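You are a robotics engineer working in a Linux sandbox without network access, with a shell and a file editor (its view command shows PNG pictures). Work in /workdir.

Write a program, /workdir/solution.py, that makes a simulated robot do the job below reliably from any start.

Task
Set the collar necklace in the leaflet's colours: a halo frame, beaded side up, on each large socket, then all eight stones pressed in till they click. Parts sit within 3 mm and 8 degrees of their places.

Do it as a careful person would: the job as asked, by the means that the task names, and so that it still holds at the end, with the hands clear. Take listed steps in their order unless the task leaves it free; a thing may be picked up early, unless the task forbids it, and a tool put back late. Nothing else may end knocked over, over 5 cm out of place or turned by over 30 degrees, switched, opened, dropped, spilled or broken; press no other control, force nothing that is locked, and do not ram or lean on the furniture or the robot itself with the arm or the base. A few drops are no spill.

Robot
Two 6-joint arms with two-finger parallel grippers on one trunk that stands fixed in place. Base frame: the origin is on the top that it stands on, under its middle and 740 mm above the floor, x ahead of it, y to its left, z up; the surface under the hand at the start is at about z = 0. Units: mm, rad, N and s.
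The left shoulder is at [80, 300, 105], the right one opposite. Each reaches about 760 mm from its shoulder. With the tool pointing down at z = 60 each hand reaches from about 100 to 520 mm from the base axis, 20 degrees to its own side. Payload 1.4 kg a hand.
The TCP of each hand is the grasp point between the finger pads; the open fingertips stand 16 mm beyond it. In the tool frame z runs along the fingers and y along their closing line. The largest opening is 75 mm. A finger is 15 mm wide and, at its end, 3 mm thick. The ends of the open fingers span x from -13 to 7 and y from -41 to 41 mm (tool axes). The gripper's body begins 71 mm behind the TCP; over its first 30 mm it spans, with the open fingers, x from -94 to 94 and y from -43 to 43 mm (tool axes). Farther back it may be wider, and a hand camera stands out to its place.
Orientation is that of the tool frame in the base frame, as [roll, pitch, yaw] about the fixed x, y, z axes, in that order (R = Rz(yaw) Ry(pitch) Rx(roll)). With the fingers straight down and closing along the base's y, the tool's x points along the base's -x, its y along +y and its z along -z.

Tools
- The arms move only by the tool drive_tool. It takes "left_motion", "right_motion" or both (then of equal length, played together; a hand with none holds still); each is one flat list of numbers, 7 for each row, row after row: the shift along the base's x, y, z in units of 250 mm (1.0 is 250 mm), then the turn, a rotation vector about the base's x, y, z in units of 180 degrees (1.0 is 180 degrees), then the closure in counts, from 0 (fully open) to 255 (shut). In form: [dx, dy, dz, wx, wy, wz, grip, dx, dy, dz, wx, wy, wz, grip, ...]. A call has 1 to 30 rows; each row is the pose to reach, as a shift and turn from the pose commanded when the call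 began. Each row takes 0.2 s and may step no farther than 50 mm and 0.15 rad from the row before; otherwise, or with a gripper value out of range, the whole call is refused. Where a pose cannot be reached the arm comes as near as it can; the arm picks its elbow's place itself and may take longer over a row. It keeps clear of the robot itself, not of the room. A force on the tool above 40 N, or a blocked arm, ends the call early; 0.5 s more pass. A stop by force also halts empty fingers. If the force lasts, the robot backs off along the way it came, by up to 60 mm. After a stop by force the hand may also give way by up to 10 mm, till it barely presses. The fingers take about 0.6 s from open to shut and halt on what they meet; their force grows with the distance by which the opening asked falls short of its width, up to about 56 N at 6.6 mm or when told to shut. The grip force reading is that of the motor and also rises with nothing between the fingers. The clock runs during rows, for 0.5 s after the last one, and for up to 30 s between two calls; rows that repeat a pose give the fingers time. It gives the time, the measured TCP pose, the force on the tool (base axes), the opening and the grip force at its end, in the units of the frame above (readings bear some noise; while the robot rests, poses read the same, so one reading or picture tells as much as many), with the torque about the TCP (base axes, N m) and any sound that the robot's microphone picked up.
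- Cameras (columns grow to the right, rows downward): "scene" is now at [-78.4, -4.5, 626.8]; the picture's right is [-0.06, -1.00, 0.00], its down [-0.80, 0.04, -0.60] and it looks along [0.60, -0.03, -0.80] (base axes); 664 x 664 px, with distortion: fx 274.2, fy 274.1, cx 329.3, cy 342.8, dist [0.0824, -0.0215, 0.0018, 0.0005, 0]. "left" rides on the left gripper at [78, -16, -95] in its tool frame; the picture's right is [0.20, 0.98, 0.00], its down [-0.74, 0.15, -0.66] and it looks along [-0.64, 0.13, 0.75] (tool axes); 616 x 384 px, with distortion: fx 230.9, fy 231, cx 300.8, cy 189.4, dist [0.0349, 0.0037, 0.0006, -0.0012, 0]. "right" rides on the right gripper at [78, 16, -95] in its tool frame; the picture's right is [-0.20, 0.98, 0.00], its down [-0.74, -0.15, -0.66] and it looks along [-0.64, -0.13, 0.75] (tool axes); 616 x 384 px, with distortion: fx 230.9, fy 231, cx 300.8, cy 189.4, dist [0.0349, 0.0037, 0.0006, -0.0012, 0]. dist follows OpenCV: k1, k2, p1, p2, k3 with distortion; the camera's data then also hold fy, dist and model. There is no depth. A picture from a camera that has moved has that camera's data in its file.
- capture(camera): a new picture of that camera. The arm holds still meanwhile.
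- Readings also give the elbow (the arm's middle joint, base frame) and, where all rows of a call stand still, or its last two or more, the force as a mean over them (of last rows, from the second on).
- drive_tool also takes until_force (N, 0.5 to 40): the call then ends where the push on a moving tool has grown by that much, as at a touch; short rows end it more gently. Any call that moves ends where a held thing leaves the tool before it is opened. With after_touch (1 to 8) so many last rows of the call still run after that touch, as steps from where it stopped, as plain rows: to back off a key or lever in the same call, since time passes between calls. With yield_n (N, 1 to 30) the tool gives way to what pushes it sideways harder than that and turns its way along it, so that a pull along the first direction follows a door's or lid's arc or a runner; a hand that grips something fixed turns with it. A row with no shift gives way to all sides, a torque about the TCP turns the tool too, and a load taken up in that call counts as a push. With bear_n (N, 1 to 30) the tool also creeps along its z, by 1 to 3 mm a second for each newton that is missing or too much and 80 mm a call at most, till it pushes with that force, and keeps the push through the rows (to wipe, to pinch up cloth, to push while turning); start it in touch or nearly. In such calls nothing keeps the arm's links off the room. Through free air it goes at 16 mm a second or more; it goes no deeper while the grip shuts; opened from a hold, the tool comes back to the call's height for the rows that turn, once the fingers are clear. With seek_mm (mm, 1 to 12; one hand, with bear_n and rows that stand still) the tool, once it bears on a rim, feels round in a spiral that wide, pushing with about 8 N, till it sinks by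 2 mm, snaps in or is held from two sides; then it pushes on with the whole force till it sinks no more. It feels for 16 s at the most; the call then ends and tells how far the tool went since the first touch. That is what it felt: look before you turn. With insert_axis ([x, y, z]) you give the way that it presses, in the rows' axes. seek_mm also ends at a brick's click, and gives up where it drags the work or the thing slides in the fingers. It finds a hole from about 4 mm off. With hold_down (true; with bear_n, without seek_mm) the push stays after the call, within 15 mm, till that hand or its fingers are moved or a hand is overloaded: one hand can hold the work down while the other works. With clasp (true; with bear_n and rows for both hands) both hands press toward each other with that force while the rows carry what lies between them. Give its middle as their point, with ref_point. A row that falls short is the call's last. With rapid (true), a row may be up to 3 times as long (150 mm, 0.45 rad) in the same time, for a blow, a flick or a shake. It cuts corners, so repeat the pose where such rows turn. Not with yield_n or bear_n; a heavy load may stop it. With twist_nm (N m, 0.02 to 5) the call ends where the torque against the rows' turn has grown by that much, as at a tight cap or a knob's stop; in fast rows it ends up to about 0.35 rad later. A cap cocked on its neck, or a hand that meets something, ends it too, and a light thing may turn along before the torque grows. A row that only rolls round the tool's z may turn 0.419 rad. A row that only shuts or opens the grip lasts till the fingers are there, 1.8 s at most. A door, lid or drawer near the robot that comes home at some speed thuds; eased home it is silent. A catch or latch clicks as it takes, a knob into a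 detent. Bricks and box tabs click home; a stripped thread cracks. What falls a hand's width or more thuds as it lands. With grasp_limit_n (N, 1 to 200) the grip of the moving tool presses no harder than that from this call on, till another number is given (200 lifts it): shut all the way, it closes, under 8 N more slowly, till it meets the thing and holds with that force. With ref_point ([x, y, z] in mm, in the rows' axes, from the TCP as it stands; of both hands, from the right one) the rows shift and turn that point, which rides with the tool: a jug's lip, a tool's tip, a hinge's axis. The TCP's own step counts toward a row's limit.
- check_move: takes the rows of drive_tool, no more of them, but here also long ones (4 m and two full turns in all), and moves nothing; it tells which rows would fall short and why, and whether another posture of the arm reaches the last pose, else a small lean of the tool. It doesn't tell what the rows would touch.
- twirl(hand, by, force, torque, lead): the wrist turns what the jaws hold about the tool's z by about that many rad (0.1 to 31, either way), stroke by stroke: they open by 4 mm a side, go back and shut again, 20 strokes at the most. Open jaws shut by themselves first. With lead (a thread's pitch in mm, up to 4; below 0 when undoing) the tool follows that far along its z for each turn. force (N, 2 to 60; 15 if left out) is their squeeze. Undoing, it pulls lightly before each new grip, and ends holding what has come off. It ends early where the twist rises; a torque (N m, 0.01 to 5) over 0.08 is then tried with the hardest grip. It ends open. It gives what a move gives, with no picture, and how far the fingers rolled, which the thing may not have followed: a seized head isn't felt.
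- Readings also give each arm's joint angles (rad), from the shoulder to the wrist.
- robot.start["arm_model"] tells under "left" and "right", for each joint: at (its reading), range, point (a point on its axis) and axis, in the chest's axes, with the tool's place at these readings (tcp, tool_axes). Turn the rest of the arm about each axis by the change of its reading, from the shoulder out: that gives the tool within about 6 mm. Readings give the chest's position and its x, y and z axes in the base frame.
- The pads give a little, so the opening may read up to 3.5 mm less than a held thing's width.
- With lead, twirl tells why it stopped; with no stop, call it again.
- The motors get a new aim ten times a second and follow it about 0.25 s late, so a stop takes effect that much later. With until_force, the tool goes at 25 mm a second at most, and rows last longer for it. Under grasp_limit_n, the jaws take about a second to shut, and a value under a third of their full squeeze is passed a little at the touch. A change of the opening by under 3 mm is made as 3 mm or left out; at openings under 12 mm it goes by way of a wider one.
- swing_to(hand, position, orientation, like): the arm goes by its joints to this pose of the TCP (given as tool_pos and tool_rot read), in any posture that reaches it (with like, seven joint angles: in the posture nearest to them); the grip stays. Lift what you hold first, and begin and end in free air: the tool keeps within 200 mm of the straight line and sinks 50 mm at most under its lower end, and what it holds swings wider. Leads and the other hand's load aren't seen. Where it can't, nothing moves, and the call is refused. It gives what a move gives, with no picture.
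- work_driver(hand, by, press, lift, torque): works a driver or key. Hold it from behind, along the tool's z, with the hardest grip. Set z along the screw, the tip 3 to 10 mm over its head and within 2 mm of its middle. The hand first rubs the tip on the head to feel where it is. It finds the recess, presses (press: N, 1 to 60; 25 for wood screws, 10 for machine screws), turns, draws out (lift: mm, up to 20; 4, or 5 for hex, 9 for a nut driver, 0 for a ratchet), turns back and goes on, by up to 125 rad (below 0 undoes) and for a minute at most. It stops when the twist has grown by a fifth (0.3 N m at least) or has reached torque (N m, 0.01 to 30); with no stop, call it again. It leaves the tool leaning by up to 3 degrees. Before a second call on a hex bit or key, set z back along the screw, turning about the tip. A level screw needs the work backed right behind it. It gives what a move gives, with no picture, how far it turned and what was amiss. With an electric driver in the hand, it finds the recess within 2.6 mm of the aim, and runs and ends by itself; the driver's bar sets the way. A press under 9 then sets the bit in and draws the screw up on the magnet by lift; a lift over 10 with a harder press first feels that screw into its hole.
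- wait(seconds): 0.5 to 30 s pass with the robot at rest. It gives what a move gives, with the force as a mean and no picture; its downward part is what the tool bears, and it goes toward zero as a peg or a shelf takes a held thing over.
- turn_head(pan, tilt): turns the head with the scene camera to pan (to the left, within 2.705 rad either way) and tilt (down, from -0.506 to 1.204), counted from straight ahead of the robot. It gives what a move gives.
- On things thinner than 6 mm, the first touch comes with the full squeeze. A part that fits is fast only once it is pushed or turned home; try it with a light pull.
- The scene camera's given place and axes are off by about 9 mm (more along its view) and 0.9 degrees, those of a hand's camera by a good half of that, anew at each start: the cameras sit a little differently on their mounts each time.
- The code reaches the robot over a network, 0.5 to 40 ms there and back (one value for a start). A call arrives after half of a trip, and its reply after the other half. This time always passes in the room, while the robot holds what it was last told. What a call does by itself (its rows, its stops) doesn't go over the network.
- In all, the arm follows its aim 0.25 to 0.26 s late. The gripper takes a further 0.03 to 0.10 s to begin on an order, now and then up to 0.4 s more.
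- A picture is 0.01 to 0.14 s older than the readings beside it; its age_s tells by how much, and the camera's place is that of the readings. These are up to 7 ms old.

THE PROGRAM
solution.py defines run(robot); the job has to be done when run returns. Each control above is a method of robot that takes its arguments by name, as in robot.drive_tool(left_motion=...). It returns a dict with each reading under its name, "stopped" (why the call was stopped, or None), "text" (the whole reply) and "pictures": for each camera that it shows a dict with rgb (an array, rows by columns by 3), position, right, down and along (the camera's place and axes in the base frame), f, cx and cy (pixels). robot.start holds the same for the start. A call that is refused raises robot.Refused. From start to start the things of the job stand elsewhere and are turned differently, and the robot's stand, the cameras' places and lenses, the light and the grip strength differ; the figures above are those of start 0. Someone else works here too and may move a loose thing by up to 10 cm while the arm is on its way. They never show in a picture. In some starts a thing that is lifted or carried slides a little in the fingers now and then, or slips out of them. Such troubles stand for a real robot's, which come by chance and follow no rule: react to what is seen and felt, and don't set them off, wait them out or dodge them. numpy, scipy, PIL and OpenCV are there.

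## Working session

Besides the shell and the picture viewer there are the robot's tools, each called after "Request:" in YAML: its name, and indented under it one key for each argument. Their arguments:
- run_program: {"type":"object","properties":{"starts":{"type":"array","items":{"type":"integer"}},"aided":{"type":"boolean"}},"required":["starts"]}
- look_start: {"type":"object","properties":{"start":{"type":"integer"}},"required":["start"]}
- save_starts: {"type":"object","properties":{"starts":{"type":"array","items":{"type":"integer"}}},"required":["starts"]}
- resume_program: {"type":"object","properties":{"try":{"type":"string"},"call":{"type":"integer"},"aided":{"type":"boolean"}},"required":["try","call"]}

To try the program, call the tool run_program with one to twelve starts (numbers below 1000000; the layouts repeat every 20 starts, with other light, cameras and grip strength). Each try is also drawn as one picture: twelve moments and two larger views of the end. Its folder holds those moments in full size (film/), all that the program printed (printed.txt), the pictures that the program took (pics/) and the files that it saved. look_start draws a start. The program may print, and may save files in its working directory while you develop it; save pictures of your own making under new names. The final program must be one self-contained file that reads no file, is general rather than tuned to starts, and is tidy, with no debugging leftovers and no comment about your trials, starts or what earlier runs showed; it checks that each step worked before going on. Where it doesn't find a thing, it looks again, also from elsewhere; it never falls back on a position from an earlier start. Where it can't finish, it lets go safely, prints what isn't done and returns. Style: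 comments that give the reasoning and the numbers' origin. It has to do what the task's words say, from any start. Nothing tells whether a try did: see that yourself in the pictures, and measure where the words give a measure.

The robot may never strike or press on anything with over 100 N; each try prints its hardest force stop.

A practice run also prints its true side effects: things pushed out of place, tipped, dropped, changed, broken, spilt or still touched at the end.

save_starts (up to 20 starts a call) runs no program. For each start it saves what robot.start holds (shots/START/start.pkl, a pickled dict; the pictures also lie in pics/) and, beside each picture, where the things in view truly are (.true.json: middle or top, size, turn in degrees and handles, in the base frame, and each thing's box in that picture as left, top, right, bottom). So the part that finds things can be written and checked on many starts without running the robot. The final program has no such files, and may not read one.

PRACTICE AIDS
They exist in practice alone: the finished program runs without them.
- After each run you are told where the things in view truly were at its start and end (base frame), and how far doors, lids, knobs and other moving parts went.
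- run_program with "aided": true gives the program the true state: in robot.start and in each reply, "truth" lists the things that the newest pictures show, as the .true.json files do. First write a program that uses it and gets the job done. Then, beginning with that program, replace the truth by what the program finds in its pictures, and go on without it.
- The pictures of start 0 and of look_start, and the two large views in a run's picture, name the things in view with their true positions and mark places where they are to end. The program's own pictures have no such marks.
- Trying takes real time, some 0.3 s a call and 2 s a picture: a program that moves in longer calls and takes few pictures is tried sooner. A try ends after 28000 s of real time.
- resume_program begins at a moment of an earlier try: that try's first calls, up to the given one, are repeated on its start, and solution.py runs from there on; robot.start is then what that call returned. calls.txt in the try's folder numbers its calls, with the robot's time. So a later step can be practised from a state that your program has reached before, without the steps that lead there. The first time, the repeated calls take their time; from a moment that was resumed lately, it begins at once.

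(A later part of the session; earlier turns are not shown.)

```bash
cd /workdir && cat src/80_hands.py
```

```text
# --------------------------------------------------------- picking and placing

# Leaning by -50 degrees the hand meets the table with its camera, by +37 with its fingers' roots.
LEANS = np.array([-48, -44, -38, -30, -20, -10, 0, 10, 20, 26, 31, 35]) * DEG
FINE_YAWS = np.arange(-180, 180, 5) * DEG
CLEARANCE = 9.0            # by which the fingers open wider than a part
RAKE = 50.0                # by which a part that can't be gripped is pushed along
# Where room is short the hand stands aside, as far as its 12 mm pads allow, or opens less: cost, shift, clearance.
STANCES = sorted((cost + more, aside, clearance) for cost, aside in ((0, 0), (1, -2.7), (1.5, 2.3), (2.5, -5))
                 for more, clearance in ((0, CLEARANCE), (1.5, 5.0)))


@dataclass
class Grip:
    arm: Arm
    R: np.ndarray          # the tool's axes
    point: np.ndarray      # where in the tool's frame the part's middle is to be
    opening: float


def span(part):
    """The opening that clears a part."""
    return 2 * part.shape.radius + CLEARANCE


def standoff(held):
    """By how much the fingertips stand out under a held frame; it is let go that far over what it comes to lie on."""
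    return max(TIP[2] - 0.5 - held.foot[2], 0) * (held.shape is FRAME)


def pitch_of(axis, yaw):
    """How far an axis leans towards yaw."""
    return np.arctan2(axis @ heading(yaw), axis[2])


def wrapped(angle):
    return (angle + np.pi) % (2 * np.pi) - np.pi


def tilt_cost(tilt):
    """The cost of letting go of a stone at that tilt, by the turns that it will still need.

    From its centre of mass: under 12 degrees it stands up, under 65 it comes to rest on stud and
    rim, under 97 on its rim, and beyond that on its dome.
    """
    return np.interp(abs(wrapped(tilt)) / DEG, (0, 8, 14, 35, 55, 88, 97, 110), (0, 1, 4, 4, 5.5, 7, 10, 20))


def righted(R, axis):
    """R turned the shortest way till axis, given in its frame, points up."""
    turn = np.cross(R @ axis, UP)
    return rot(unit(turn) * tilt_of(R @ axis)) @ R


class Hands(Stock):
    """Taking parts up and setting them down."""

    def arm_cost(self, arm, T):
        """The cost of working at a pose, for the arm and for its camera."""
        yaw = np.arctan2(-T[0, 1], T[1, 1])
        return self.blindness(T[:3, 3], yaw) + self.strain(arm, T) + self.strain(arm, raised(T, CARRY_Z)) / 10

    def work_cost(self, ground, arm, T, opening):
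        """The cost of a pose at which the fingers open to let go."""
        cost = ground.crowding(arm, T, opening - CLEARANCE, opening)
        return cost if np.isinf(cost) else cost + self.arm_cost(arm, T)

    def grip_at(self, ground, part, arm, R):
        """The cost and the best grip on a part's rim with the tool's axes R."""
        # The tips reach 1.4 mm past the middle of a rim that is in line with them, and so stay clear
        # of a frame under the stone; a rim that lies across them needs twice that. They are longer
        # on the camera's side, so the part is taken a little towards it.
        bite = 1.8 if part.shape is FRAME else 1.4 + 1.4 * abs(part.axis @ R[:, 0])
        width, least, best = 2 * part.shape.radius, np.inf, None
        for cost, aside, clearance in STANCES:
            if cost >= least:
                break
            point = TIP + [1.7 + aside, 0, 0.2 * aside - bite]
            fingers = apply(placed(R, part.middle, point), finger_cloud(width, width + clearance))
            lift = max((ground.support(fingers) - fingers[:, 2]).max() + 0.2, 0)
            if lift < bite:
                grip = Grip(arm, R, point - lift * R[2], width + clearance)
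                cost += 1.5 * lift + ground.crowding(arm, placed(R, part.middle, grip.point), width, grip.opening)
                if cost < least:
                    least, best = cost, grip
        return least + (self.arm_cost(arm, placed(R, part.middle, best.point)) if best else 0), best

    def plan_grip(self, part, extra):
        """The cost and the best grip on a part, given extra(arm, yaw, lean) as the cost of what is to follow."""
        ground, options = self.ground(without=part), []
        for yaw, lean in product(FINE_YAWS, LEANS):
            R = down(yaw, lean)
            # The pads turn a part square to them only if it is nearly so; else it can just be moved.
            askew = abs(np.arcsin(part.axis @ R[:, 1]))
            for arm in self.arms:
                cost = min((askew / (9 * DEG)) ** 2, 6 + 3 * askew) + abs(lean) / (20 * DEG) + extra(arm, yaw, lean)
                options.append((cost + 0.3 * (arm not in self.out), (arm, placed(R, part.middle), span(part))))
        cost, option = self.cheapest(options, lambda arm, T, _: self.grip_at(ground, part, arm, T[:3, :3])[0])
        grip = option and self.grip_at(ground, part, option[0], option[1][:3, :3])[1]
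        note('grip',part,cost,option and (option[0].side,round(np.arctan2(-grip.R[0,1],grip.R[1,1])/DEG),round(np.arcsin(grip.R[2,0])/DEG),round(float(grip.point[0]),1),round(float(16.9-grip.point[2]),1),round(grip.opening-2*part.shape.radius)))  #dbg
        return cost, grip

    def plan_seat(self, arm, held, k):
        """The cost and the tool's axes with which arm best sets a held part on socket k."""
        ground, goal = self.ground(), self.seated(k, held.shape, held.colour).centre + standoff(held) * UP
        options = [(0.0, (arm, placed(righted(down(yaw), held.axis), goal, held.centre), span(held))) for yaw in YAWS]
        cost, option = self.cheapest(options, partial(self.work_cost, ground))
        return cost, option and option[1][:3, :3]

    def steer(self, arm, point, target, tolerance, look=None):
        """Bring a point of the tool to target(), and check by the camera (by look, if given).

        The tolerance is along the camera's heading, along the closing line and in height. Each
        trim lands about 0.7 mm at random, so it takes some tries, and the later ones may be less good.
        """
        seen, blocked, far, short = False, 0, 0, 0.0
        for tries in range(28):
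            T = arm.tool
            miss, side = target() + short * UP - apply(T, point), unit(T[:3, 1] * [1, 1, 0])
            off = norm(np.array([np.cross(side, UP), side, UP]) @ miss / tolerance)
            if off < 1.2 + max(tries - 8, 0) / 7:
                if seen:
                    note('steer',tries,miss)  #dbg
                    return
                (look or self.look)(arm)
                seen = True
                continue
            seen, far = False, far + (norm(miss) > 5)
            if far > 4:
                break
            if norm(miss) > 5:
                arm.move(shifted(T, miss), pace=6)
            else:
                arm.trim(point, miss)
            sunk = (apply(T, point) - apply(arm.tool, point))[2]
            blocked += miss[2] < -0.4 and sunk < -0.3 * miss[2] and arm.straining
            if blocked == 2:
                # The hand stands on something. A little short of the aim will do, more won't.
                arm.relax()
                blocked, short = 0, (apply(arm.tool, point) - target())[2] + 0.3
                note('blocked',short,arm.reply[arm.side+'_contact_force'])  #dbg
                if short > 2.3:
                    raise Trouble(f"the {arm.side} hand meets something {short:.1f} mm over its aim")
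        raise Trouble(f"the {arm.side} hand stays {norm(miss):.1f} mm off its aim")

    def sight(self, arm, part, doubt=1.0):
        """Find a part again in a new picture, where errors of the hand's place cancel; gives its shift."""
        patch = Patch(self.look(arm), part.middle)
        found = fit_part(part, [patch], patch.shifts(doubt * np.array([1, 1, 0.35])), rounds=8)
        note('sight',found.centre-part.centre,found.score,part.score)  #dbg
        shift = norm(found.centre - part.centre)
        if found.score < 0.05 or shift > 2.5 * doubt:
            self.loose.remove(part)
            raise Trouble(f"the {part} isn't where it was")
        part.centre = found.centre
        return shift

    def gauge(self, arm):
        """Measure the held part's place between the fingers, which centre it but may let it slide."""
        if arm.empty:
            raise Trouble(f"the {self.held} isn't between the fingers")
        view = copy(self.look(arm))
        view.T = arm.mount
        patch = Patch(view, self.held.middle)
        found = fit_part(self.held, [patch], patch.shifts((1.5, 0.3, 0.5)), rounds=9)
        free = fit_part(found, [patch], patch.shifts((1, 0.5, 0.5)), [(0, 0.2, 0)])  #dbg
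        note('gauge',found.centre,found.centre-self.held.centre,found.score,'w',arm.opening,'free',free.centre-found.centre,np.cross(found.axis,free.axis)/DEG,free.score)  #dbg
        self.held = found

    def pinch(self, part, grip):
        """Bring the pads round a part's rim and shut them lightly; gives the part in the tool's frame.

        A stone on its stud tips if one finger reaches it 0.7 mm before the other, and then won't
        click. The moving fingers shake the joints loose, so their orders are eased first, and a
        touch that has slipped all the same is done again.
        """
        arm, tippy = grip.arm, part.shape is not FRAME and tilt_of(part.axis) < 8 * DEG

        def settled(arm):
            arm.relax()
            self.sight(arm, part)

        # Let go on a ledge, a stone may fall off it.
        ledge = np.ptp(self.ground().support(part.hull)) > 3
        self.sight(arm, part)
        for retries in reversed(range(1 if ledge else 4)):
            self.steer(arm, grip.point, lambda: part.middle, (1.5, 0.45 if tippy else 0.8, 0.75), settled)
            arm.touch()
            held = part.moved(np.linalg.inv(arm.tool))
            miss = np.abs(held.middle - grip.point)
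            note('pinch',held.middle-grip.point)  #dbg
            if not retries or miss[2] < (1.1 if part.shape is FRAME else 1.4) and (miss[1] < 0.7 or not tippy):
                return held
            arm.release(grip.opening)
            # Tipping over takes a stone's rim 2 mm aside.
            if self.sight(arm, part) > 1.3 and tippy:
                raise Trouble(f"the {part} has moved at the touch")

    def pick(self, part, grip):
        """Take a part up by its rim, and measure it in the hand before and after the lift."""
        arm = grip.arm
        self.tag = 'pick'  #dbg
        over = part.top + 5 - apply(placed(grip.R, part.middle, grip.point), finger_cloud(0, 0))[:, 2].min()
        self.travel(arm, placed(grip.R, part.middle + (over + 3) * UP, grip.point), grip.opening)
        self.sight(arm, part, 2.0)
        self.steer(arm, grip.point, lambda: part.middle + over * UP, (1.5, 1.2, 3))
        arm.move(placed(grip.R, part.middle + 2.5 * UP, grip.point), pace=5)
        held = self.pinch(part, grip)
        arm.squeeze()
        if arm.empty:
            self.refuted.append(part.centre)
        self.loose.remove(part)
        # The pads centre the part, and turn it square to them if it was less than 20 degrees askew.
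        axis = unit(held.axis * [1, abs(held.axis[1]) > np.sin(20 * DEG), 1])
        self.held = replace(held, axis=axis, centre=held.middle * [1, 0, 1] + axis * part.shape.rim / 2)
        self.gauge(arm)
        self.lift(arm, 6)
        self.gauge(arm)

    def let_go(self, arm):
        """Take the push off, open the fingers and draw them up. Gives the part as it was left."""
        arm.send([arm.q + np.clip(arm.order - arm.q, -FRICTION / 2, FRICTION / 2)] * 2)
        part, self.held = self.held.moved(arm.tool), None
        arm.release(span(part))
        self.lift(arm, 5)
        return part

    def set_down(self, arm, k):
        """Stand the held part on a free spot of the mat, handy for socket k; as upright as the hand can lean."""
        ground, held = self.ground(), self.held
        self.tag = 'down'  #dbg
        fitter = min(self.arms, key=lambda a: norm(a.foot - self.socket(k)))
        spots = grid_points(range(-120, 111, 10), range(-220, 221, 10)) * [1, 1, 0] + BOARD_Z * UP
        spots = spots[ground.height(spots, int(held.shape.radius) + 12) <= BOARD_Z]
        spots = spots[norm(spots[:, None] - apply(flat_pose(*self.collar), SOCKETS)).min(1) > 45]
        # An arm works best 250 to 350 mm from its foot.
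        costs = (sum(np.maximum(np.abs(norm(spots - a.foot) - 300) - 50, 0) / 40 for a in (arm, fitter))
                 + norm(spots - self.socket(2)) / 200 + 0.5 * (ground.height(spots, 32) > BOARD_Z))
        needed, hull = -pitch_of(down(0) @ held.axis, 0), held.hull

        def sole(R):
            """The point under the part's middle that is level with its lowest one, with the tool's axes R."""
            return held.middle + ((hull - held.middle) @ R[2]).min() * R[2]

        options = []
        for cost, spot in sorted(zip(costs, spots), key=lambda pair: pair[0])[:60:5]:
            for lean in {np.clip(needed, min(most, 0), max(most, 0)) for most in LEANS}:
                for yaw in YAWS[::2]:
                    R = down(yaw, lean)
                    options.append((cost + tilt_cost(tilt_of(R @ held.axis)) + abs(lean) / (40 * DEG),
                                    (arm, placed(R, spot + standoff(held) * UP, sole(R)), span(held))))
        option = self.cheapest(options, partial(self.work_cost, ground))[1]
        if option is None:
            raise Trouble(f"there is no room to set the {held} down")
        R = option[1][:3, :3]
        lowest = sole(R)
        spot = apply(option[1], lowest)
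        note('down',spot,needed/DEG,tilt_of(R@held.axis)/DEG)  #dbg
        self.travel(arm, placed(R, spot + 8 * UP, lowest))
        self.gauge(arm)
        self.steer(arm, lowest, lambda: spot + 2 * UP, (4, 4, 1.2))
        arm.lower(lowest, 5)
        self.look(arm)
        note('touch',apply(arm.tool,lowest)-spot)  #dbg
        self.loose.append(self.let_go(arm))

    def plan_rake(self, part):
        """The cost and the best push that takes a part into the open: arm, first pose, opening, way.

        With the far pad of a wide open hand, the hand itself is over the part's goal from the start.
        Shut fingers can also lean sideways or stand askew, which keeps the hand's camera off the
        arm's foot, and where there is no room behind the part they come down on its flank.
        """
        ground, options = self.ground(without=part), []
        floor, radius = ground.support(part.middle), part.shape.radius
        margin = max(m for m in range(int(radius)) if ground.height(part.middle, m) <= floor + 1 or m == 0)
        styles = [(66, 0, 0, 5), *product([0], np.arange(-26, 27, 13) * DEG, (-25 * DEG, 0, 25 * DEG), (5, 0, -3))]
        for bearing in FINE_YAWS[::2]:
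            way = heading(bearing)
            # The way must be free and not lead towards the robot; its end should be clear of walls and handy.
            goal = part.middle + (RAKE - 5) * way
            if (ground.height(part.middle + np.outer(np.arange(5, RAKE + 6, 5), way), margin).max() > floor + 1
                    or norm(self.pillars - goal).min() < min(norm(self.pillars - part.middle).min(), 170)):
                continue
            handy = abs(min(norm(goal - arm.foot) for arm in self.arms) - 300) / 30
            handy += sum(ground.height(goal, room) > floor + 1 for room in (12, 20)) + 9 * (not ground.open(goal))
            for (opening, roll, skew, behind), side, lean in product(styles, (1, -1), LEANS[3:-1]):
                yaw = bearing + skew + side * np.pi / 2
                # Shut fingers are 6 mm thick. Leaning, their tips' corners hang lower than their middle.
                tip = part.middle + ((opening / 2 or -3) - radius - behind) * heading(bearing + skew)
                tip[2] = floor + 5 - behind / 2 + 6 * abs(np.sin(lean)) + 3 * abs(np.sin(roll))
                R = rot(roll * heading(yaw)) @ down(yaw, lean)
                cost = handy + (abs(lean) + abs(roll) + abs(skew)) / (20 * DEG) + (5 - behind) / 2.5
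                for aside in (1, -2, -4, -7):
                    # The part rolls off a fingertip that passes farther than its half width from the part's middle.
                    first = placed(R, tip, TIP + [aside, 0, 0])
                    off = abs(np.cross(apply(first, TIP) - part.middle, way)[2])
                    options += [(cost + (off / 5) ** 2, (arm, first, opening, way)) for arm in self.arms if off < 7.5]

        def room(arm, first, opening, way):
            cost, last = 0.0, shifted(first, RAKE * way)
            for T in (first, (first + last) / 2, last):
                # The pads' rubber sticks to whatever it brushes.
                if np.isinf(cost) or ground.depth(apply(T, finger_cloud(opening, opening)), 1) > -0.5:
                    return np.inf
                cost += ground.crowding(arm, T, opening, opening) / 2
            return cost + self.arm_cost(arm, first) + self.strain(arm, last) / 2

        # Held back a little, the finger still meets the part.
        return self.cheapest(options, room, spare=0.5)

    def rake(self, part, arm, first, opening, way):
        """Push a part along, in stages so that a caught finger shows. It may roll, so it has to be looked for."""
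        self.tag = 'rake'  #dbg
        note('rake',arm.side,apply(first,TIP),way,first[:3,2],opening)  #dbg
        self.travel(arm, raised(first, part.top + 10), opening)
        self.steer(arm, TIP, lambda: apply(raised(first, part.top + 4), TIP), (1.2, 1.2, 2))
        # Should the part still be here afterwards, then this push has failed.
        self.failures.append(self.attempt)
        self.loose.remove(part)
        self.last_seen = part.centre + RAKE * way
        for length in np.linspace(0, RAKE, 5):
            arm.move(shifted(first, length * way), pace=4)
            self.look(arm)
            note('raking',apply(arm.tool,TIP)-apply(first,TIP)-length*way)  #dbg
        self.lift(arm, 6)

    def aim(self, arm, k, foot, offset, tolerance):
        """Hold foot just over socket k, where the shoulder's arc will take it down to the socket's middle."""
        arc = arm.levers(foot)[:, 1]
        self.steer(arm, foot, lambda: self.socket(k) + offset + 1.5 * UP + 3 * arc / arc[2] * [1, 1, 0], tolerance)

    def carry(self, arm, k):
        """Take the held part over socket k, after a look at what is there."""
        # The pads give by up to 3.5 mm.
        if not -4.5 < arm.opening - 2 * self.held.shape.radius < 1.0:
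            raise Trouble(f"the fingers are {arm.opening:.1f} mm apart, so they don't hold the {self.held} by its rim")
        R = self.plan_seat(arm, self.held, k)[1]
        if R is None:
            raise Trouble(f"the {arm.side} hand has no room at socket {k + 1}")
        self.tag = 'seat'  #dbg
        if self.held.shape is LARGE:
            # With the hand a little past it, the camera sees the frame clear of the stone.
            past = placed(R, self.socket(k) + 14 * UP - 22 * unit(R[:, 0] * [1, 1, 0]), self.held.foot)
            self.travel(arm, past if np.isfinite(self.work_cost(self.ground(), arm, past, span(self.held)))
                        else placed(R, self.socket(k) + 35 * UP, self.held.foot))
            self.check_frame(arm, k)
        self.travel(arm, placed(R, self.socket(k) + 12 * UP, self.held.foot))
        self.gauge(arm)

    def check_frame(self, arm, k):
        """Make sure that the frame on socket k lies there, if the hand's camera shows the place."""
        view, place = self.look(arm), self.seated(k, FRAME, None).centre
        if best_views([view], place):
            frame = recognise_frame([view], place, Ground(self.collar, []))
            # One view tells nothing along its line of sight. Across it, allow the hole's 1.8 mm of room and 1.2 more.
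            if frame is None or norm(np.cross(frame.centre - place, unit(place - view.eye))) > 3:
                self.last_seen = place
                raise Trouble(f"the {self.frames.pop(k)} frame doesn't lie on socket {k + 1}")

    def find_socket(self, arm, k, rim, least):
        """Let the held part down on socket k, trying to and fro, till its foot is least under the socket's top.

        rim is the foot's height there when it has missed. One camera can't tell a part that has slid
        out of the fingers from one that has slid along them, but a stop above rim does.
        """
        R, clicks = arm.tool[:3, :3], arm.clicks
        ahead = unit(-R[:, 0] * [1, 1, 0])
        for offset in (0, 0, 1.2, -1.2, 0, 2.2, -2.2):
            foot = self.held.foot
            self.aim(arm, k, foot, offset * ahead, (0.5, 0.5, 1.0))
            arm.lower(foot, 8.5)
            self.gauge(arm)
            place = apply(arm.tool, self.held.foot) - self.socket(k)
            note('frame down' if self.held.shape is FRAME else 'stud down',k,offset,place)  #dbg
            off, depth = norm(place[:2]), -place[2]
            # Fingertips that stand out under a frame meet the plate first; then it has to be well centred instead.
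            home = depth > least and off < 2.5 or depth > least - 0.7 * standoff(self.held) and off < 1.3
            if home or arm.clicks > clicks:
                return
            sight = self.held.middle - arm.mount[:3, 3]
            self.held.centre -= sight / (arm.tool[:3, :3] @ sight)[2] * np.clip(place[2] - rim - 0.6, 0, 1.5)
            arm.move(placed(R, self.socket(k) + 4 * UP, self.held.foot), pace=4)
        raise Trouble(f"the {self.held} doesn't find socket {k + 1}")

    def seat_frame(self, arm, k):
        """Lay the held frame over socket k. Its hole leaves 1.8 mm all round; the plate lies 3.7 mm lower."""
        self.carry(arm, k)
        self.find_socket(arm, k, 0.0, 1.9)
        self.frames[k] = self.let_go(arm).colour
        self.check_frame(arm, k)

    def seat_stone(self, arm, k):
        """Set the held stone's stud into the funnel of socket k and press till it clicks."""
        self.carry(arm, k)
        clicks = arm.clicks
        # A stud's round tip stops 0.7 mm under the socket's top on its rim, and 2.6 mm in its funnel.
        self.find_socket(arm, k, -0.7, 1.6)
        if arm.clicks == clicks:
            # The catch takes about 18 N, and the joints' friction hides some newtons either way.
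            arm.press(self.held.foot, (12, 18, 22))
        colour, shape = self.held.colour, self.held.shape
        self.clicked[k] = arm.clicks > clicks
        if self.clicked[k]:
            self.stones[k] = colour
        self.let_go(arm)
        if not self.clicked[k]:
            # Held a little askew or too deep, a stone doesn't go home; let go, it can right itself.
            self.loose.append(Part(shape, colour, self.socket(k) + (shape.foot - 2.8) * UP, UP))
            self.press_home(self.loose[-1], k)

    def press_home(self, stone, k):
        """Press on the dome of a stone that stands in socket k with the shut fingertips."""
        ground, crown = self.ground(without=stone), stone.centre + stone.shape.dome * UP
        self.tag = 'top'  #dbg
        options = [(abs(lean) / 8 + 0.6 * (arm not in self.out),
                    (arm, placed(down(yaw, lean * DEG), crown), span(stone)))
                   for arm in self.arms for yaw in YAWS for lean in (0, -10, 10)]
        chosen = self.cheapest(options, partial(self.work_cost, ground))[1]
        if chosen is None:
            raise Trouble(f"no hand reaches socket {k + 1}")
        arm, T, opening = chosen
        self.travel(arm, raised(T, crown[2] + 8), opening)
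        self.sight(arm, stone)
        if norm((stone.centre - self.socket(k))[:2]) > 2.5:
            raise Trouble(f"the {stone} doesn't stand in socket {k + 1}")
        arm.set_fingers(0)
        clicks = arm.clicks
        self.aim(arm, k, TIP, (crown[2] - SOCKET_Z + 1) * UP, (1.0, 0.7, 1.0))
        arm.lower(TIP, 7)
        note('top down',apply(arm.tool,TIP)-crown)  #dbg
        arm.press(TIP, (12, 18, 24, 30))
        self.clicked[k] = arm.clicks > clicks
        if not self.clicked[k]:
            raise Trouble(f"the {stone} doesn't click into socket {k + 1}")
        self.loose.remove(stone)
        self.stones[k] = stone.colour
        self.lift(arm, 5)
```

```bash
cd /workdir && cat src/90_job.py
```

```text
# --------------------------------------------------------------------- the job

TRIES = 16            # grips on parts of one colour without filling a socket; an overturned stone takes four
SETBACKS = 40         # three for each part, before the job is given up


class Job(Hands):
    """Deciding what to do next."""

    def __init__(self, robot):
        super().__init__(robot)
        self.colours = None       # of the frames and of the stones, from the leaflet
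        self.tries = Counter()    # by colour, since a socket was last filled with it
        self.presses = Counter()  # by socket, since a stone was last taken out of it
        self.unfound = 0          # how many parts the last search left missing
        self.checked = set()      # the sockets that have had their last look
        self.stuck = 0            # tries at setting down what the hand holds

    def wanted(self):
        """The sockets to fill, with their colours; for stones only once no frame is left to be laid."""
        frames = [(k, colour) for k, colour in enumerate(self.colours[0]) if k not in self.frames]
        stones = [(k, colour) for k, colour in enumerate(self.colours[1])
                  if k not in self.stones and (k >= 5 or k in self.frames)]
        frames, stones = ([(k, colour) for k, colour in places if self.tries[colour] < TRIES]
                          for places in (frames, stones))
        return frames or stones

    def socket_under(self, part):
        """The empty socket of its colour in which a loose part stands already, if there is one."""
        done, colours = (self.frames, self.colours[0]) if part.shape is FRAME else (self.stones, self.colours[1])
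        for k, colour in enumerate(colours):
            if k not in done and colour == part.colour and (part.shape is not LARGE or k in self.frames):
                off = part.middle - self.seated(k, part.shape, colour).middle
                # A stone in the funnel stands 1.3 mm higher than one that has clicked, and may lean a little.
                height, tilt = (1.2, 6) if part.shape is FRAME else (3.0, 15)
                if norm(off[:2]) < 2.3 and abs(off[2]) < height and tilt_of(part.axis) < tilt * DEG:
                    return k
                # One that has clicked is fast, however its picture is read; a pull would lift the collar.
                if part.shape is not FRAME and self.clicked.get(k) and norm(off) < 5:
                    return k
        return None

    def in_the_way(self, part):
        """Whether a part lies where another one, or the fingers round it, must go."""
        if self.socket_under(part) is not None:
            return False
        # A frame takes 15 mm round its socket and a stone 10 at most; the opening fingers take some more.
        room = {k: 12 if k in self.frames or k >= 5 else 22 for k in range(8) if k not in self.stones}
        return any(norm((part.centre - self.socket(k))[:2]) < part.shape.radius + room[k] for k in room)

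    def next_task(self):
        """The part to take next and its socket, which is None if it is only to be moved or turned over."""
        for part in self.loose:
            if self.tries[part.colour] < TRIES and (part.colour is None or self.in_the_way(part)):
                return part, None

        def cost(part, k, colour):
            """Squared distances send the parts of one colour to their sockets without crossing over."""
            if part.colour != colour:
                return 1e8
            return -1e6 if self.socket_under(part) == k else norm(part.centre - self.socket(k)) ** 2

        wanted = self.wanted()
        costs = np.reshape([[cost(p, *place) for p in self.loose] for place in wanted], (len(wanted), len(self.loose)))
        tasks = [(self.loose[column], wanted[row][0]) for row, column in zip(*linear_sum_assignment(costs))
                 if self.loose[column].colour == wanted[row][1]]
        # What has failed often waits.
        return min(tasks, default=(None, None),
                   key=lambda task: self.tries[task[0].colour] // 8 + self.failures_at(task[0]) // 2)

    def failures_at(self, part):
        """How many setbacks there have been near a part."""
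        return sum(norm(T[:2, 3] - part.centre[:2]) < 40 for _, T in self.failures)

    def handle(self, part, k):
        """Take a part one step on: to its socket if one grip does it, else upright to a handy spot."""
        self.last_seen = part.centre
        if not on_post(part):
            found = self.inspect(part)
            self.loose.remove(part)
            if found is None:
                raise Trouble(f"the {part} isn't where it was")
            self.loose.append(found)
            if found.colour != part.colour:
                return
            part = found
        note('== handle',part,part.centre,tilt_of(part.axis)/DEG,'->',k)  #dbg
        under = self.socket_under(part)
        if under is not None:
            if part.shape is FRAME or self.clicked.get(under):
                self.loose.remove(part)
                (self.frames if part.shape is FRAME else self.stones)[under] = part.colour
                return
            self.presses[under] = (self.presses[under] + 1) % 3
            if self.presses[under]:
                return self.press_home(part, under)
            k = None
        if k is not None and tilt_of(part.axis) < 8 * DEG:
            seats = {}

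            def seating(arm, _, lean):
                """The cost of setting the part from a grip with that lean, which the hand then has to keep."""
                if abs(lean) > (11 if part.shape is FRAME else 21) * DEG:
                    return np.inf
                if (arm, lean) not in seats:
                    axis = down(0, lean)[2]
                    held = replace(part, axis=axis, centre=TIP + [1.7, 0, -1.4] + axis * part.shape.rim / 2)
                    seats[arm, lean] = self.plan_seat(arm, held, k)[0]
                return seats[arm, lean]

            cost, grip = self.plan_grip(part, seating)
            # At a higher cost two easy grips, by way of the mat, are the safer course.
            if cost < 9:
                self.pick(part, grip)
                return (self.seat_frame if part.shape is FRAME else self.seat_stone)(grip.arm, k)

        def righting(_, yaw, lean):
            """The cost of the tilt that is left once the hand has leant as far as it can the other way."""
            needed = wrapped(lean - pitch_of(part.axis, yaw))
            return min(tilt_cost(last - needed) + abs(last) / (25 * DEG)
                       for last in (0, np.clip(needed, LEANS[1], LEANS[-2]), np.clip(needed, LEANS[0], LEANS[-1])))

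        cost, grip = self.plan_grip(part, righting)
        # Wedged between a wall and the arm's own foot, a part has to be pushed into the open first.
        cost -= 0.6 * tilt_cost(tilt_of(part.axis))
        if cost > 7.5:
            effort, push = self.plan_rake(part)
            note('rake?',effort,cost)  #dbg
            if effort < cost + 5:
                return self.rake(part, *push)
        if grip is None:
            self.attempt = None, pose(p=part.centre)
            self.tries[part.colour] += 3
            raise Trouble(f"no hand can get at the {part}")
        self.pick(part, grip)
        self.set_down(grip.arm, 2 if k is None else k)

    def unload(self):
        """Set down what a setback has left in the hand; failing that, let go of it just over the ground."""
        arm = self.out[0]
        self.last_seen = apply(arm.tool, self.held.centre)
        self.stuck += 1
        if not arm.empty and self.stuck < 3:
            self.set_down(arm, 2)
        else:
            if not arm.empty and self.stuck < 4:
                hull = self.held.moved(arm.tool).hull
                arm.move(shifted(arm.tool, min(self.ground().depth(hull) + 2, 0) * UP), pace=5)
            self.let_go(arm)
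        self.stuck = 0

    def look_over(self):
        """Check the finished sockets. A stone that doesn't show even from close by counts as missing again."""
        sockets = sorted(set(self.stones) - self.checked)
        self.checked.update(sockets)
        self.tag = 'check'  #dbg

        def shows(stone, views):
            found = recognise_stone(views, stone.middle, Ground(self.collar, []))
            note('check',k,found and (str(found),found.middle-stone.middle,round(tilt_of(found.axis)/DEG),round(float(found.score),2)))  #dbg
            alike = found and found.colour == stone.colour and found.score > 0.1
            return alike and norm(found.middle - stone.middle) < 4

        survey = self.survey([self.socket(k) for k in sockets])
        for k in sockets:
            stone = self.seated(k, LARGE if k < 5 else MINI, self.stones[k])
            if not shows(stone, survey) and not shows(stone, self.close_views(stone)):
                print(f"The {stone} doesn't show in socket {k + 1}.")
                self.last_seen = stone.centre
                del self.stones[k]

    def step(self):
        """Do the next thing; False once nothing is left that could be done."""
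        if self.held:
            self.unload()
        if self.lost:
            self.overview()
        if sum(self.missing.values()) > self.unfound:
            self.take_stock(self.last_seen)
        self.unfound = sum(self.missing.values())
        self.colours = self.colours or self.pattern()
        part, k = self.next_task()
        if part:
            done = len(self.frames) + len(self.stones)
            self.tries[part.colour] += 1
            self.handle(part, k)
            if len(self.frames) + len(self.stones) > done:
                self.tries[part.colour] = 0
        elif self.wanted():
            # What is wanted isn't at hand: search again from other sides, and doubt what no socket wants.
            for colour in {colour for _, colour in self.wanted()}:
                self.tries[colour] += 4
            surplus = Counter(p.colour for p in self.parts) - Counter(sum(self.colours, []))
            self.loose, self.unfound = [p for p in self.loose if p.colour not in surplus], 0
            raise Trouble("a part is missing")
        elif set(self.stones) - self.checked:
            self.look_over()
        else:
            return False
        return True

    def retire(self):
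        """Leave the hands empty and clear of the work."""
        if self.held:
            self.unload()
        for arm in list(self.out):
            self.park(arm)

    def persist(self, action, patience):
        """Repeat action while it gives True or fails, up to so many setbacks."""
        for setbacks in range(patience):
            try:
                for arm in self.out if setbacks else ():
                    arm.relax()
                while action():
                    pass
                return
            # A fit to a useless picture may end in a numerical error; that is one more reason to look again.
            except (Trouble, self.robot.Refused, ArithmeticError, LookupError, ValueError, cv2.error) as trouble:
                print(f"Setback: {trouble}.")
                note('!! ',trouble if isinstance(trouble,Trouble) else 'EXC '+_tb.format_exc())  #dbg
                self.failures += filter(None, [self.attempt])
                # A part that hasn't been found may be what was in the way.
                self.unfound = 0

    def report(self):
        """Say what is left undone."""
        undone = [f"the frame on socket {k + 1}" for k in range(5) if k not in self.frames]
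        undone += [f"the stone in socket {k + 1}" for k in range(8) if k not in self.stones]
        if undone:
            print(f"Not done: {', '.join(undone)}.")
        else:
            print("All five frames are laid and all eight stones have clicked.")


def run(robot):
    job = Job(robot)
    job.persist(job.step, SETBACKS)
    job.persist(job.retire, 5)
    job.report()
```

```bash
cd /workdir && cat src/60_bench.py
```

```text
# ------------------------------------------------------ looking and travelling

CARRY_Z = 38.0            # fingertips in transit: a held stone clears one on the rim by 7 mm and can't fall far
YAWS = np.arange(-180, 180, 15) * DEG


def raised(T, z):
    """T lifted till its fingertips are at least at z."""
    return shifted(T, max(z - apply(T, TIP)[2], 0) * UP)


class Bench:
    """Both arms and what is known of the things before them."""

    def __init__(self, robot):
        self.robot = robot
        # Till the board is found, take it to lie straight ahead; that does for parking the arms.
        self.board, self.collar = flat_pose(320, 0, 0), np.r_[COLLAR_ON_BOARD, 0]
        self.lost = True                    # whether the board has to be found before anything else
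        self.arms = [Arm(robot, side, self.board) for side in ("left", "right")]
        self.out = list(self.arms)          # the arms that aren't parked
        self.loose = []                     # the parts that are still to be set
        self.frames, self.stones = {}, {}   # the colours that are set, by socket
        self.clicked = {}                   # whether it clicked, for each socket that a stone was left in
        self.held = None                    # the part in a hand, in that tool's frame
        self.last_seen = None               # the place of the part that is being worked on
        self.attempt = None                 # the arm and the goal of the last travel
        self.failures = []                  # the attempts that ended in a setback
        self.refuted = []                   # the places where a closer look or a grip has found no stone
        self.rng = np.random.default_rng(0)

    @property
    def parts(self):
        """All parts that lie or sit somewhere."""
        return (self.loose + [self.seated(k, FRAME, colour) for k, colour in self.frames.items()]
                + [self.seated(k, LARGE if k < 5 else MINI, colour) for k, colour in self.stones.items()])

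    def seated(self, k, shape, colour):
        """A part as it sits on socket k once it is set."""
        foot = PLATE_Z if shape is FRAME else SOCKET_Z - CLICK_DEPTH
        return Part(shape, colour, np.r_[self.socket(k)[:2], foot + shape.foot], UP)

    def socket(self, k):
        return apply(flat_pose(*self.collar), SOCKETS[k])

    def ground(self, without=None):
        """The height map as things stand now, leaving out one part."""
        # The head's mast stands at the base's origin; each arm's foot on a flush plate 200 mm long.
        *feet, mast = self.pillars[:, :2]
        robot_parts = [(*mast, 55, 700)] + [(*foot, 52, 150) for foot in feet]
        robot_parts += [(*foot + y * self.board[1, :2], 48, 0.5) for foot in feet for y in (-68, 68)]
        return Ground(self.collar, robot_parts, [p for p in self.parts if p is not without])

    def look(self, arm):
        """Take a picture with a hand's camera, and place it, the arm and the collar by it."""
        view = arm.capture()
        for other in self.arms:
            other.hide(view, *((2, 46) if other is arm else ()))
        parts = self.parts + ([self.held.moved(arm.tool)] if self.held else [])
        view.hidden = [(p.middle, p.shape.radius + (0 if p.shape is FRAME else 1.5)) for p in parts if not on_post(p)]
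        collar = locate(arm, view, self.collar, (1, 1, DEG))
        if collar is not None:
            self.collar = collar
        event('view',T=view.T,side=arm.side,mount=arm.mount,opening=arm.opening,collar=self.collar,placed=view.placed,tag=getattr(self,'tag',''),held=self.held and vars(self.held)|{'shape':self.held.shape.name})  #dbg
        return view

    def overview(self):
        """Park the arms and find board and collar with the head's camera; gives its view."""
        for arm in list(self.out):
            self.park(arm)
        pan, tilt = self.robot.start["head pan, tilt"]
        for turn in ((0, 0), (0.12, 0), (-0.12, 0.05), (0, -0.12)):
            if any(turn):
                self.robot.turn_head(pan=pan + turn[0], tilt=min(tilt + turn[1], 1.2))
            found = find_board(self.robot.capture(camera="scene")["pictures"]["scene"])
            if found:
                break
        else:
            raise Trouble("the head's camera doesn't show the board with the collar")
        board, view, collar = found
        shift = gap(board, self.board)
        if self.lost or norm(shift[:3]) + 300 * abs(shift[5]) > 10:
            self.board, self.loose, self.lost = board, [], False
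            for arm in self.arms:
                arm.forget(board)
        if norm((collar - self.collar) * [1, 1, 100]) > 3:
            self.collar = collar
        for arm in self.arms:
            arm.hide(view)
        return view

    @property
    def pillars(self):
        """Where the arms' feet and the head's mast stand."""
        return np.array([arm.foot for arm in self.arms] + [np.linalg.inv(self.board)[:3, 3]])

    def cramp(self, arm, T):
        """How far the hand comes into the zones round the pillars where the robot may hold it back.

        Outside of these radii check_move has nothing to object, so it needn't be asked.
        """
        hand = apply(T, np.r_[arm.body, [TIP]])[:, None]
        return ([125, 125, 135] - norm((hand - self.pillars)[..., :2])).max()

    def strain(self, arm, T, clearance=46):
        """The cost of a pose for an arm: near its limits or the robot, stretched out or across the other's side."""
        ahead, across = apply(self.board, T[:3, 3])[:2] * [1, -1 if arm.side == "left" else 1]
        # The hands stay in front of the line through the arms' feet.
        q = arm.solve(T) if ahead > FRONT and across < 260 and norm(T[:2, 3] - arm.foot[:2]) < 620 else None
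        # Folded by more than 148 degrees, the arm comes near itself; by less than 35, its wrist lags behind the order.
        if q is None or arm.room(q) < 2 * DEG or q[2] > 148 * DEG or arm.clearance(q) < clearance:
            return np.inf
        return (max(1 - arm.room(q) / (12 * DEG), 0) + 2 * max(q[2] - 2.0, 0) + 0.25 * abs(q[5])
                + max(across, 0) / 150 + max(across - 150, 0) / 40
                + max(46 * DEG - q[2], 0) / (4 * DEG) + max(self.cramp(arm, T) - 20, 0) / 50
                + max(75 - arm.clearance(q), 0) / 25)

    def reachable(self, arm, T, opening, spare):
        """Whether the robot lets a hand come down to a pose, with so much to spare towards itself."""
        reach = norm(T[:3, 3] - arm.foot)
        if self.cramp(arm, T) < 0 and all(reach < norm(T[:3, 3] - other.foot) + 200 for other in self.arms):
            return True
        inward = unit(min((self.pillars - T[:3, 3]) * [1, 1, 0], key=norm))
        goals = placed(down(0), self.hub(arm, 90)), raised(T, 60), shifted(T, spare * inward)
        path = [arm.solve(goal) for goal in goals]
        if any(q is None for q in path):
            return False
        if not self.held and abs(arm.opening - opening) > 4:
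            # The robot judges by the fingers as they are.
            self.lift(arm)
            arm.set_fingers(opening)
        # Near itself the robot cuts a long row short where short ones get through.
        path = [(arm.q + path[0]) / 2, path[0], (path[0] + path[1]) / 2, *np.linspace(*path[1:], 9)]
        while max(arm.held_back(arm.leading(path)), default=0) > len(path) - 6:
            # It may be the other arm that is in the way.
            others = [other for other in self.out if other is not arm]
            if not others:
                return False
            self.park(others[0])
        return True

    def room_cost(self, ground, arm, T, opening):
        """The cost of a pose to look from. A picture isn't worth coming near the arm itself."""
        cost = ground.crowding(arm, T, 0, opening)
        return cost if np.isinf(cost) else cost + self.strain(arm, T, 65)

    def grudge(self, arm, T):
        """The cost of a pose like those that have failed: within 40 mm across and 25 degrees."""
        return sum(max(3 - 5 * norm((T - failed)[:3, :3].ravel()), 0) for which, failed in self.failures
                   if which is arm and norm((T - failed)[:2, 3]) < 40)

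    def cheapest(self, options, extra, spare=4.0):
        """Of (cost, (arm, pose, opening, ...)) pairs, the cheapest in reach once the slow extra(*option) is added.

        After setbacks the costs are shaken a little, so that nothing is tried again just as it was.
        """
        best, shake = (np.inf, None), 0.3 * min(len(self.failures), 4)
        options = [(cost + shake * self.rng.random(), option) for cost, option in options]
        for cost, option in sorted(options, key=lambda pair: pair[0]):
            if cost >= best[0]:
                break
            cost += self.grudge(*option[:2]) + extra(*option)
            if cost < best[0] and self.reachable(*option[:3], spare):
                best = cost, option
        return best

    def hub(self, arm, z):
        """A place in the open, ahead of an arm and towards the robot's middle."""
        return arm.foot + 290 * unit([1, -0.5 if arm.side == "left" else 0.5, 0]) @ self.board[:3, :3] + z * UP

    def park(self, arm):
        """Draw an arm back beside its own foot, out of the other's way and the head camera's."""
        out = 1 if arm.side == "left" else -1
        goal = np.linalg.inv(self.board) @ placed(down(0.2 * out, -25 * DEG), arm.pivots[0] * [1, 1, 0]
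                                                  + [185, 35 * out, 125])
        self.sweep(arm, goal, 20)
        self.out.remove(arm)

    def travel(self, arm, goal, opening=None):
        """Bring a hand to goal. Only one arm at a time is out over the board."""
        for other in list(self.out):
            if other is not arm:
                self.park(other)
        self.out, self.attempt = [arm], (arm, goal)
        self.sweep(arm, goal, opening)

    def lift(self, arm, pace=9.0):
        """Take the fingertips straight up to the carrying height, unless they are nearly there."""
        height = CARRY_Z - apply(arm.tool, TIP)[2]
        if height > 6:
            arm.rise(height, pace)

    def sweep(self, arm, goal, opening=None, pace=30.0):
        """Lift the hand, take it round whatever is in the way, and let it down to goal."""
        self.lift(arm)
        ground, here, over = self.ground(), arm.tool, raised(goal, CARRY_Z)
        hub = self.hub(arm, max(55, min(apply(here, TIP)[2], apply(over, TIP)[2])))
        halfway = placed(here[:3, :3], apply(over, TIP)), placed(over[:3, :3], apply(here, TIP))
        away, back = (shifted(T, 90 * self.board[0, :3]) for T in (here, over))
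        out, home = (shifted(T, 70 * unit((T[:3, 3] - arm.foot) * [1, 1, 0])) for T in (here, over))
        # Try ever wider ways, and take the first that keeps 8 mm off everything, else the least tight one.
        best = np.inf, None
        for via in ([], halfway[:1], halfway[1:], [away, back], [placed(down(0), hub)],
                    [placed(here[:3, :3], hub), placed(over[:3, :3], hub)], [away, placed(down(0), hub), back],
                    [out, placed(down(0), hub), home], [raised(here, 100), raised(over, 100)]):
            path = arm.route(list(via) + [over], pace)
            if path:
                poses = [arm.true(q)[0] for q in path]
                points = np.array([apply(T, np.r_[arm.body, [TIP]]) for T in poses])
                tight = min(map(arm.clearance, path))
                depth = max(min(max(ground.depth(points, 8), (62 - tight) / 5), 3), ground.depth(points, 3), 48 - tight)
                if depth < 4 and max(self.cramp(arm, T) for T in poses) > 0:
                    # The sooner the robot would hold the arm back, the worse.
                    orders = arm.leading(path)
                    orders = orders[:1] + orders[::-(len(path) // 29 + 1)][::-1]
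                    depth = max([depth] + [5 - row / len(orders) for row in arm.held_back(orders)])
                best = min(best, (depth, path), key=lambda pair: pair[0])
                if depth < 0:
                    break
        note('travel',arm.side,apply(goal,TIP),'depth',best[0],len(via))  #dbg
        if best[0] > 6:
            raise Trouble(f"the {arm.side} hand finds no free way")
        arm.follow(best[1], opening)
        if over[2, 3] > goal[2, 3] + 0.5:
            arm.move(goal)

    def viewpoint(self, point, arms, height, slant, earlier):
        """An arm, a pose and an opening with which its camera sees point well: at that slant, from a new side."""
        ground, options = self.ground(), []
        # The camera sees best a little behind the fingertips; if need be it looks between them.
        stances = (0, 0.45 * height - 5, 20), (1.0, -25, 75), (1.7, -65, 75), (2.5, -110, 75)
        for arm, yaw, lean, (cost, ahead, opening) in product(arms, YAWS, (0, -15, -30, 20), stances):
            T = placed(down(yaw, lean * DEG), np.r_[point[:2], height] + ahead * heading(yaw))
            sight = unit(apply(T, arm.mount[:3, 3]) - point)
            cost += sum(2.5 * max(1 - norm(sight - unit(v.eye - point)) / 0.75, 0) for v in earlier)
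            cost += abs(tilt_of(sight) - slant) / (30 * DEG) + self.blindness(point, yaw) + 0.6 * (arm not in self.out)
            options.append((cost, (arm, T, opening)))
        return self.cheapest(options, partial(self.room_cost, ground))[1]

    def blindness(self, point, yaw):
        """The cost of looking from point away from the collar, whose edges place a picture best."""
        away = point[:2] - self.collar[:2]
        return 0.5 * (1 + heading(yaw)[:2] @ unit(away)) * min(norm(away) / 150, 1)

    def views_of(self, point, count, height, slant=25 * DEG, arms=None, earlier=()):
        """Up to count new views of point, each from another side, with the fingertips at that height."""
        views = []
        for _ in range(count):
            found = self.viewpoint(point, arms or self.arms, height, slant, [*earlier, *views])
            if found:
                self.travel(*found)
                views.append(self.look(found[0]))
        return views
```

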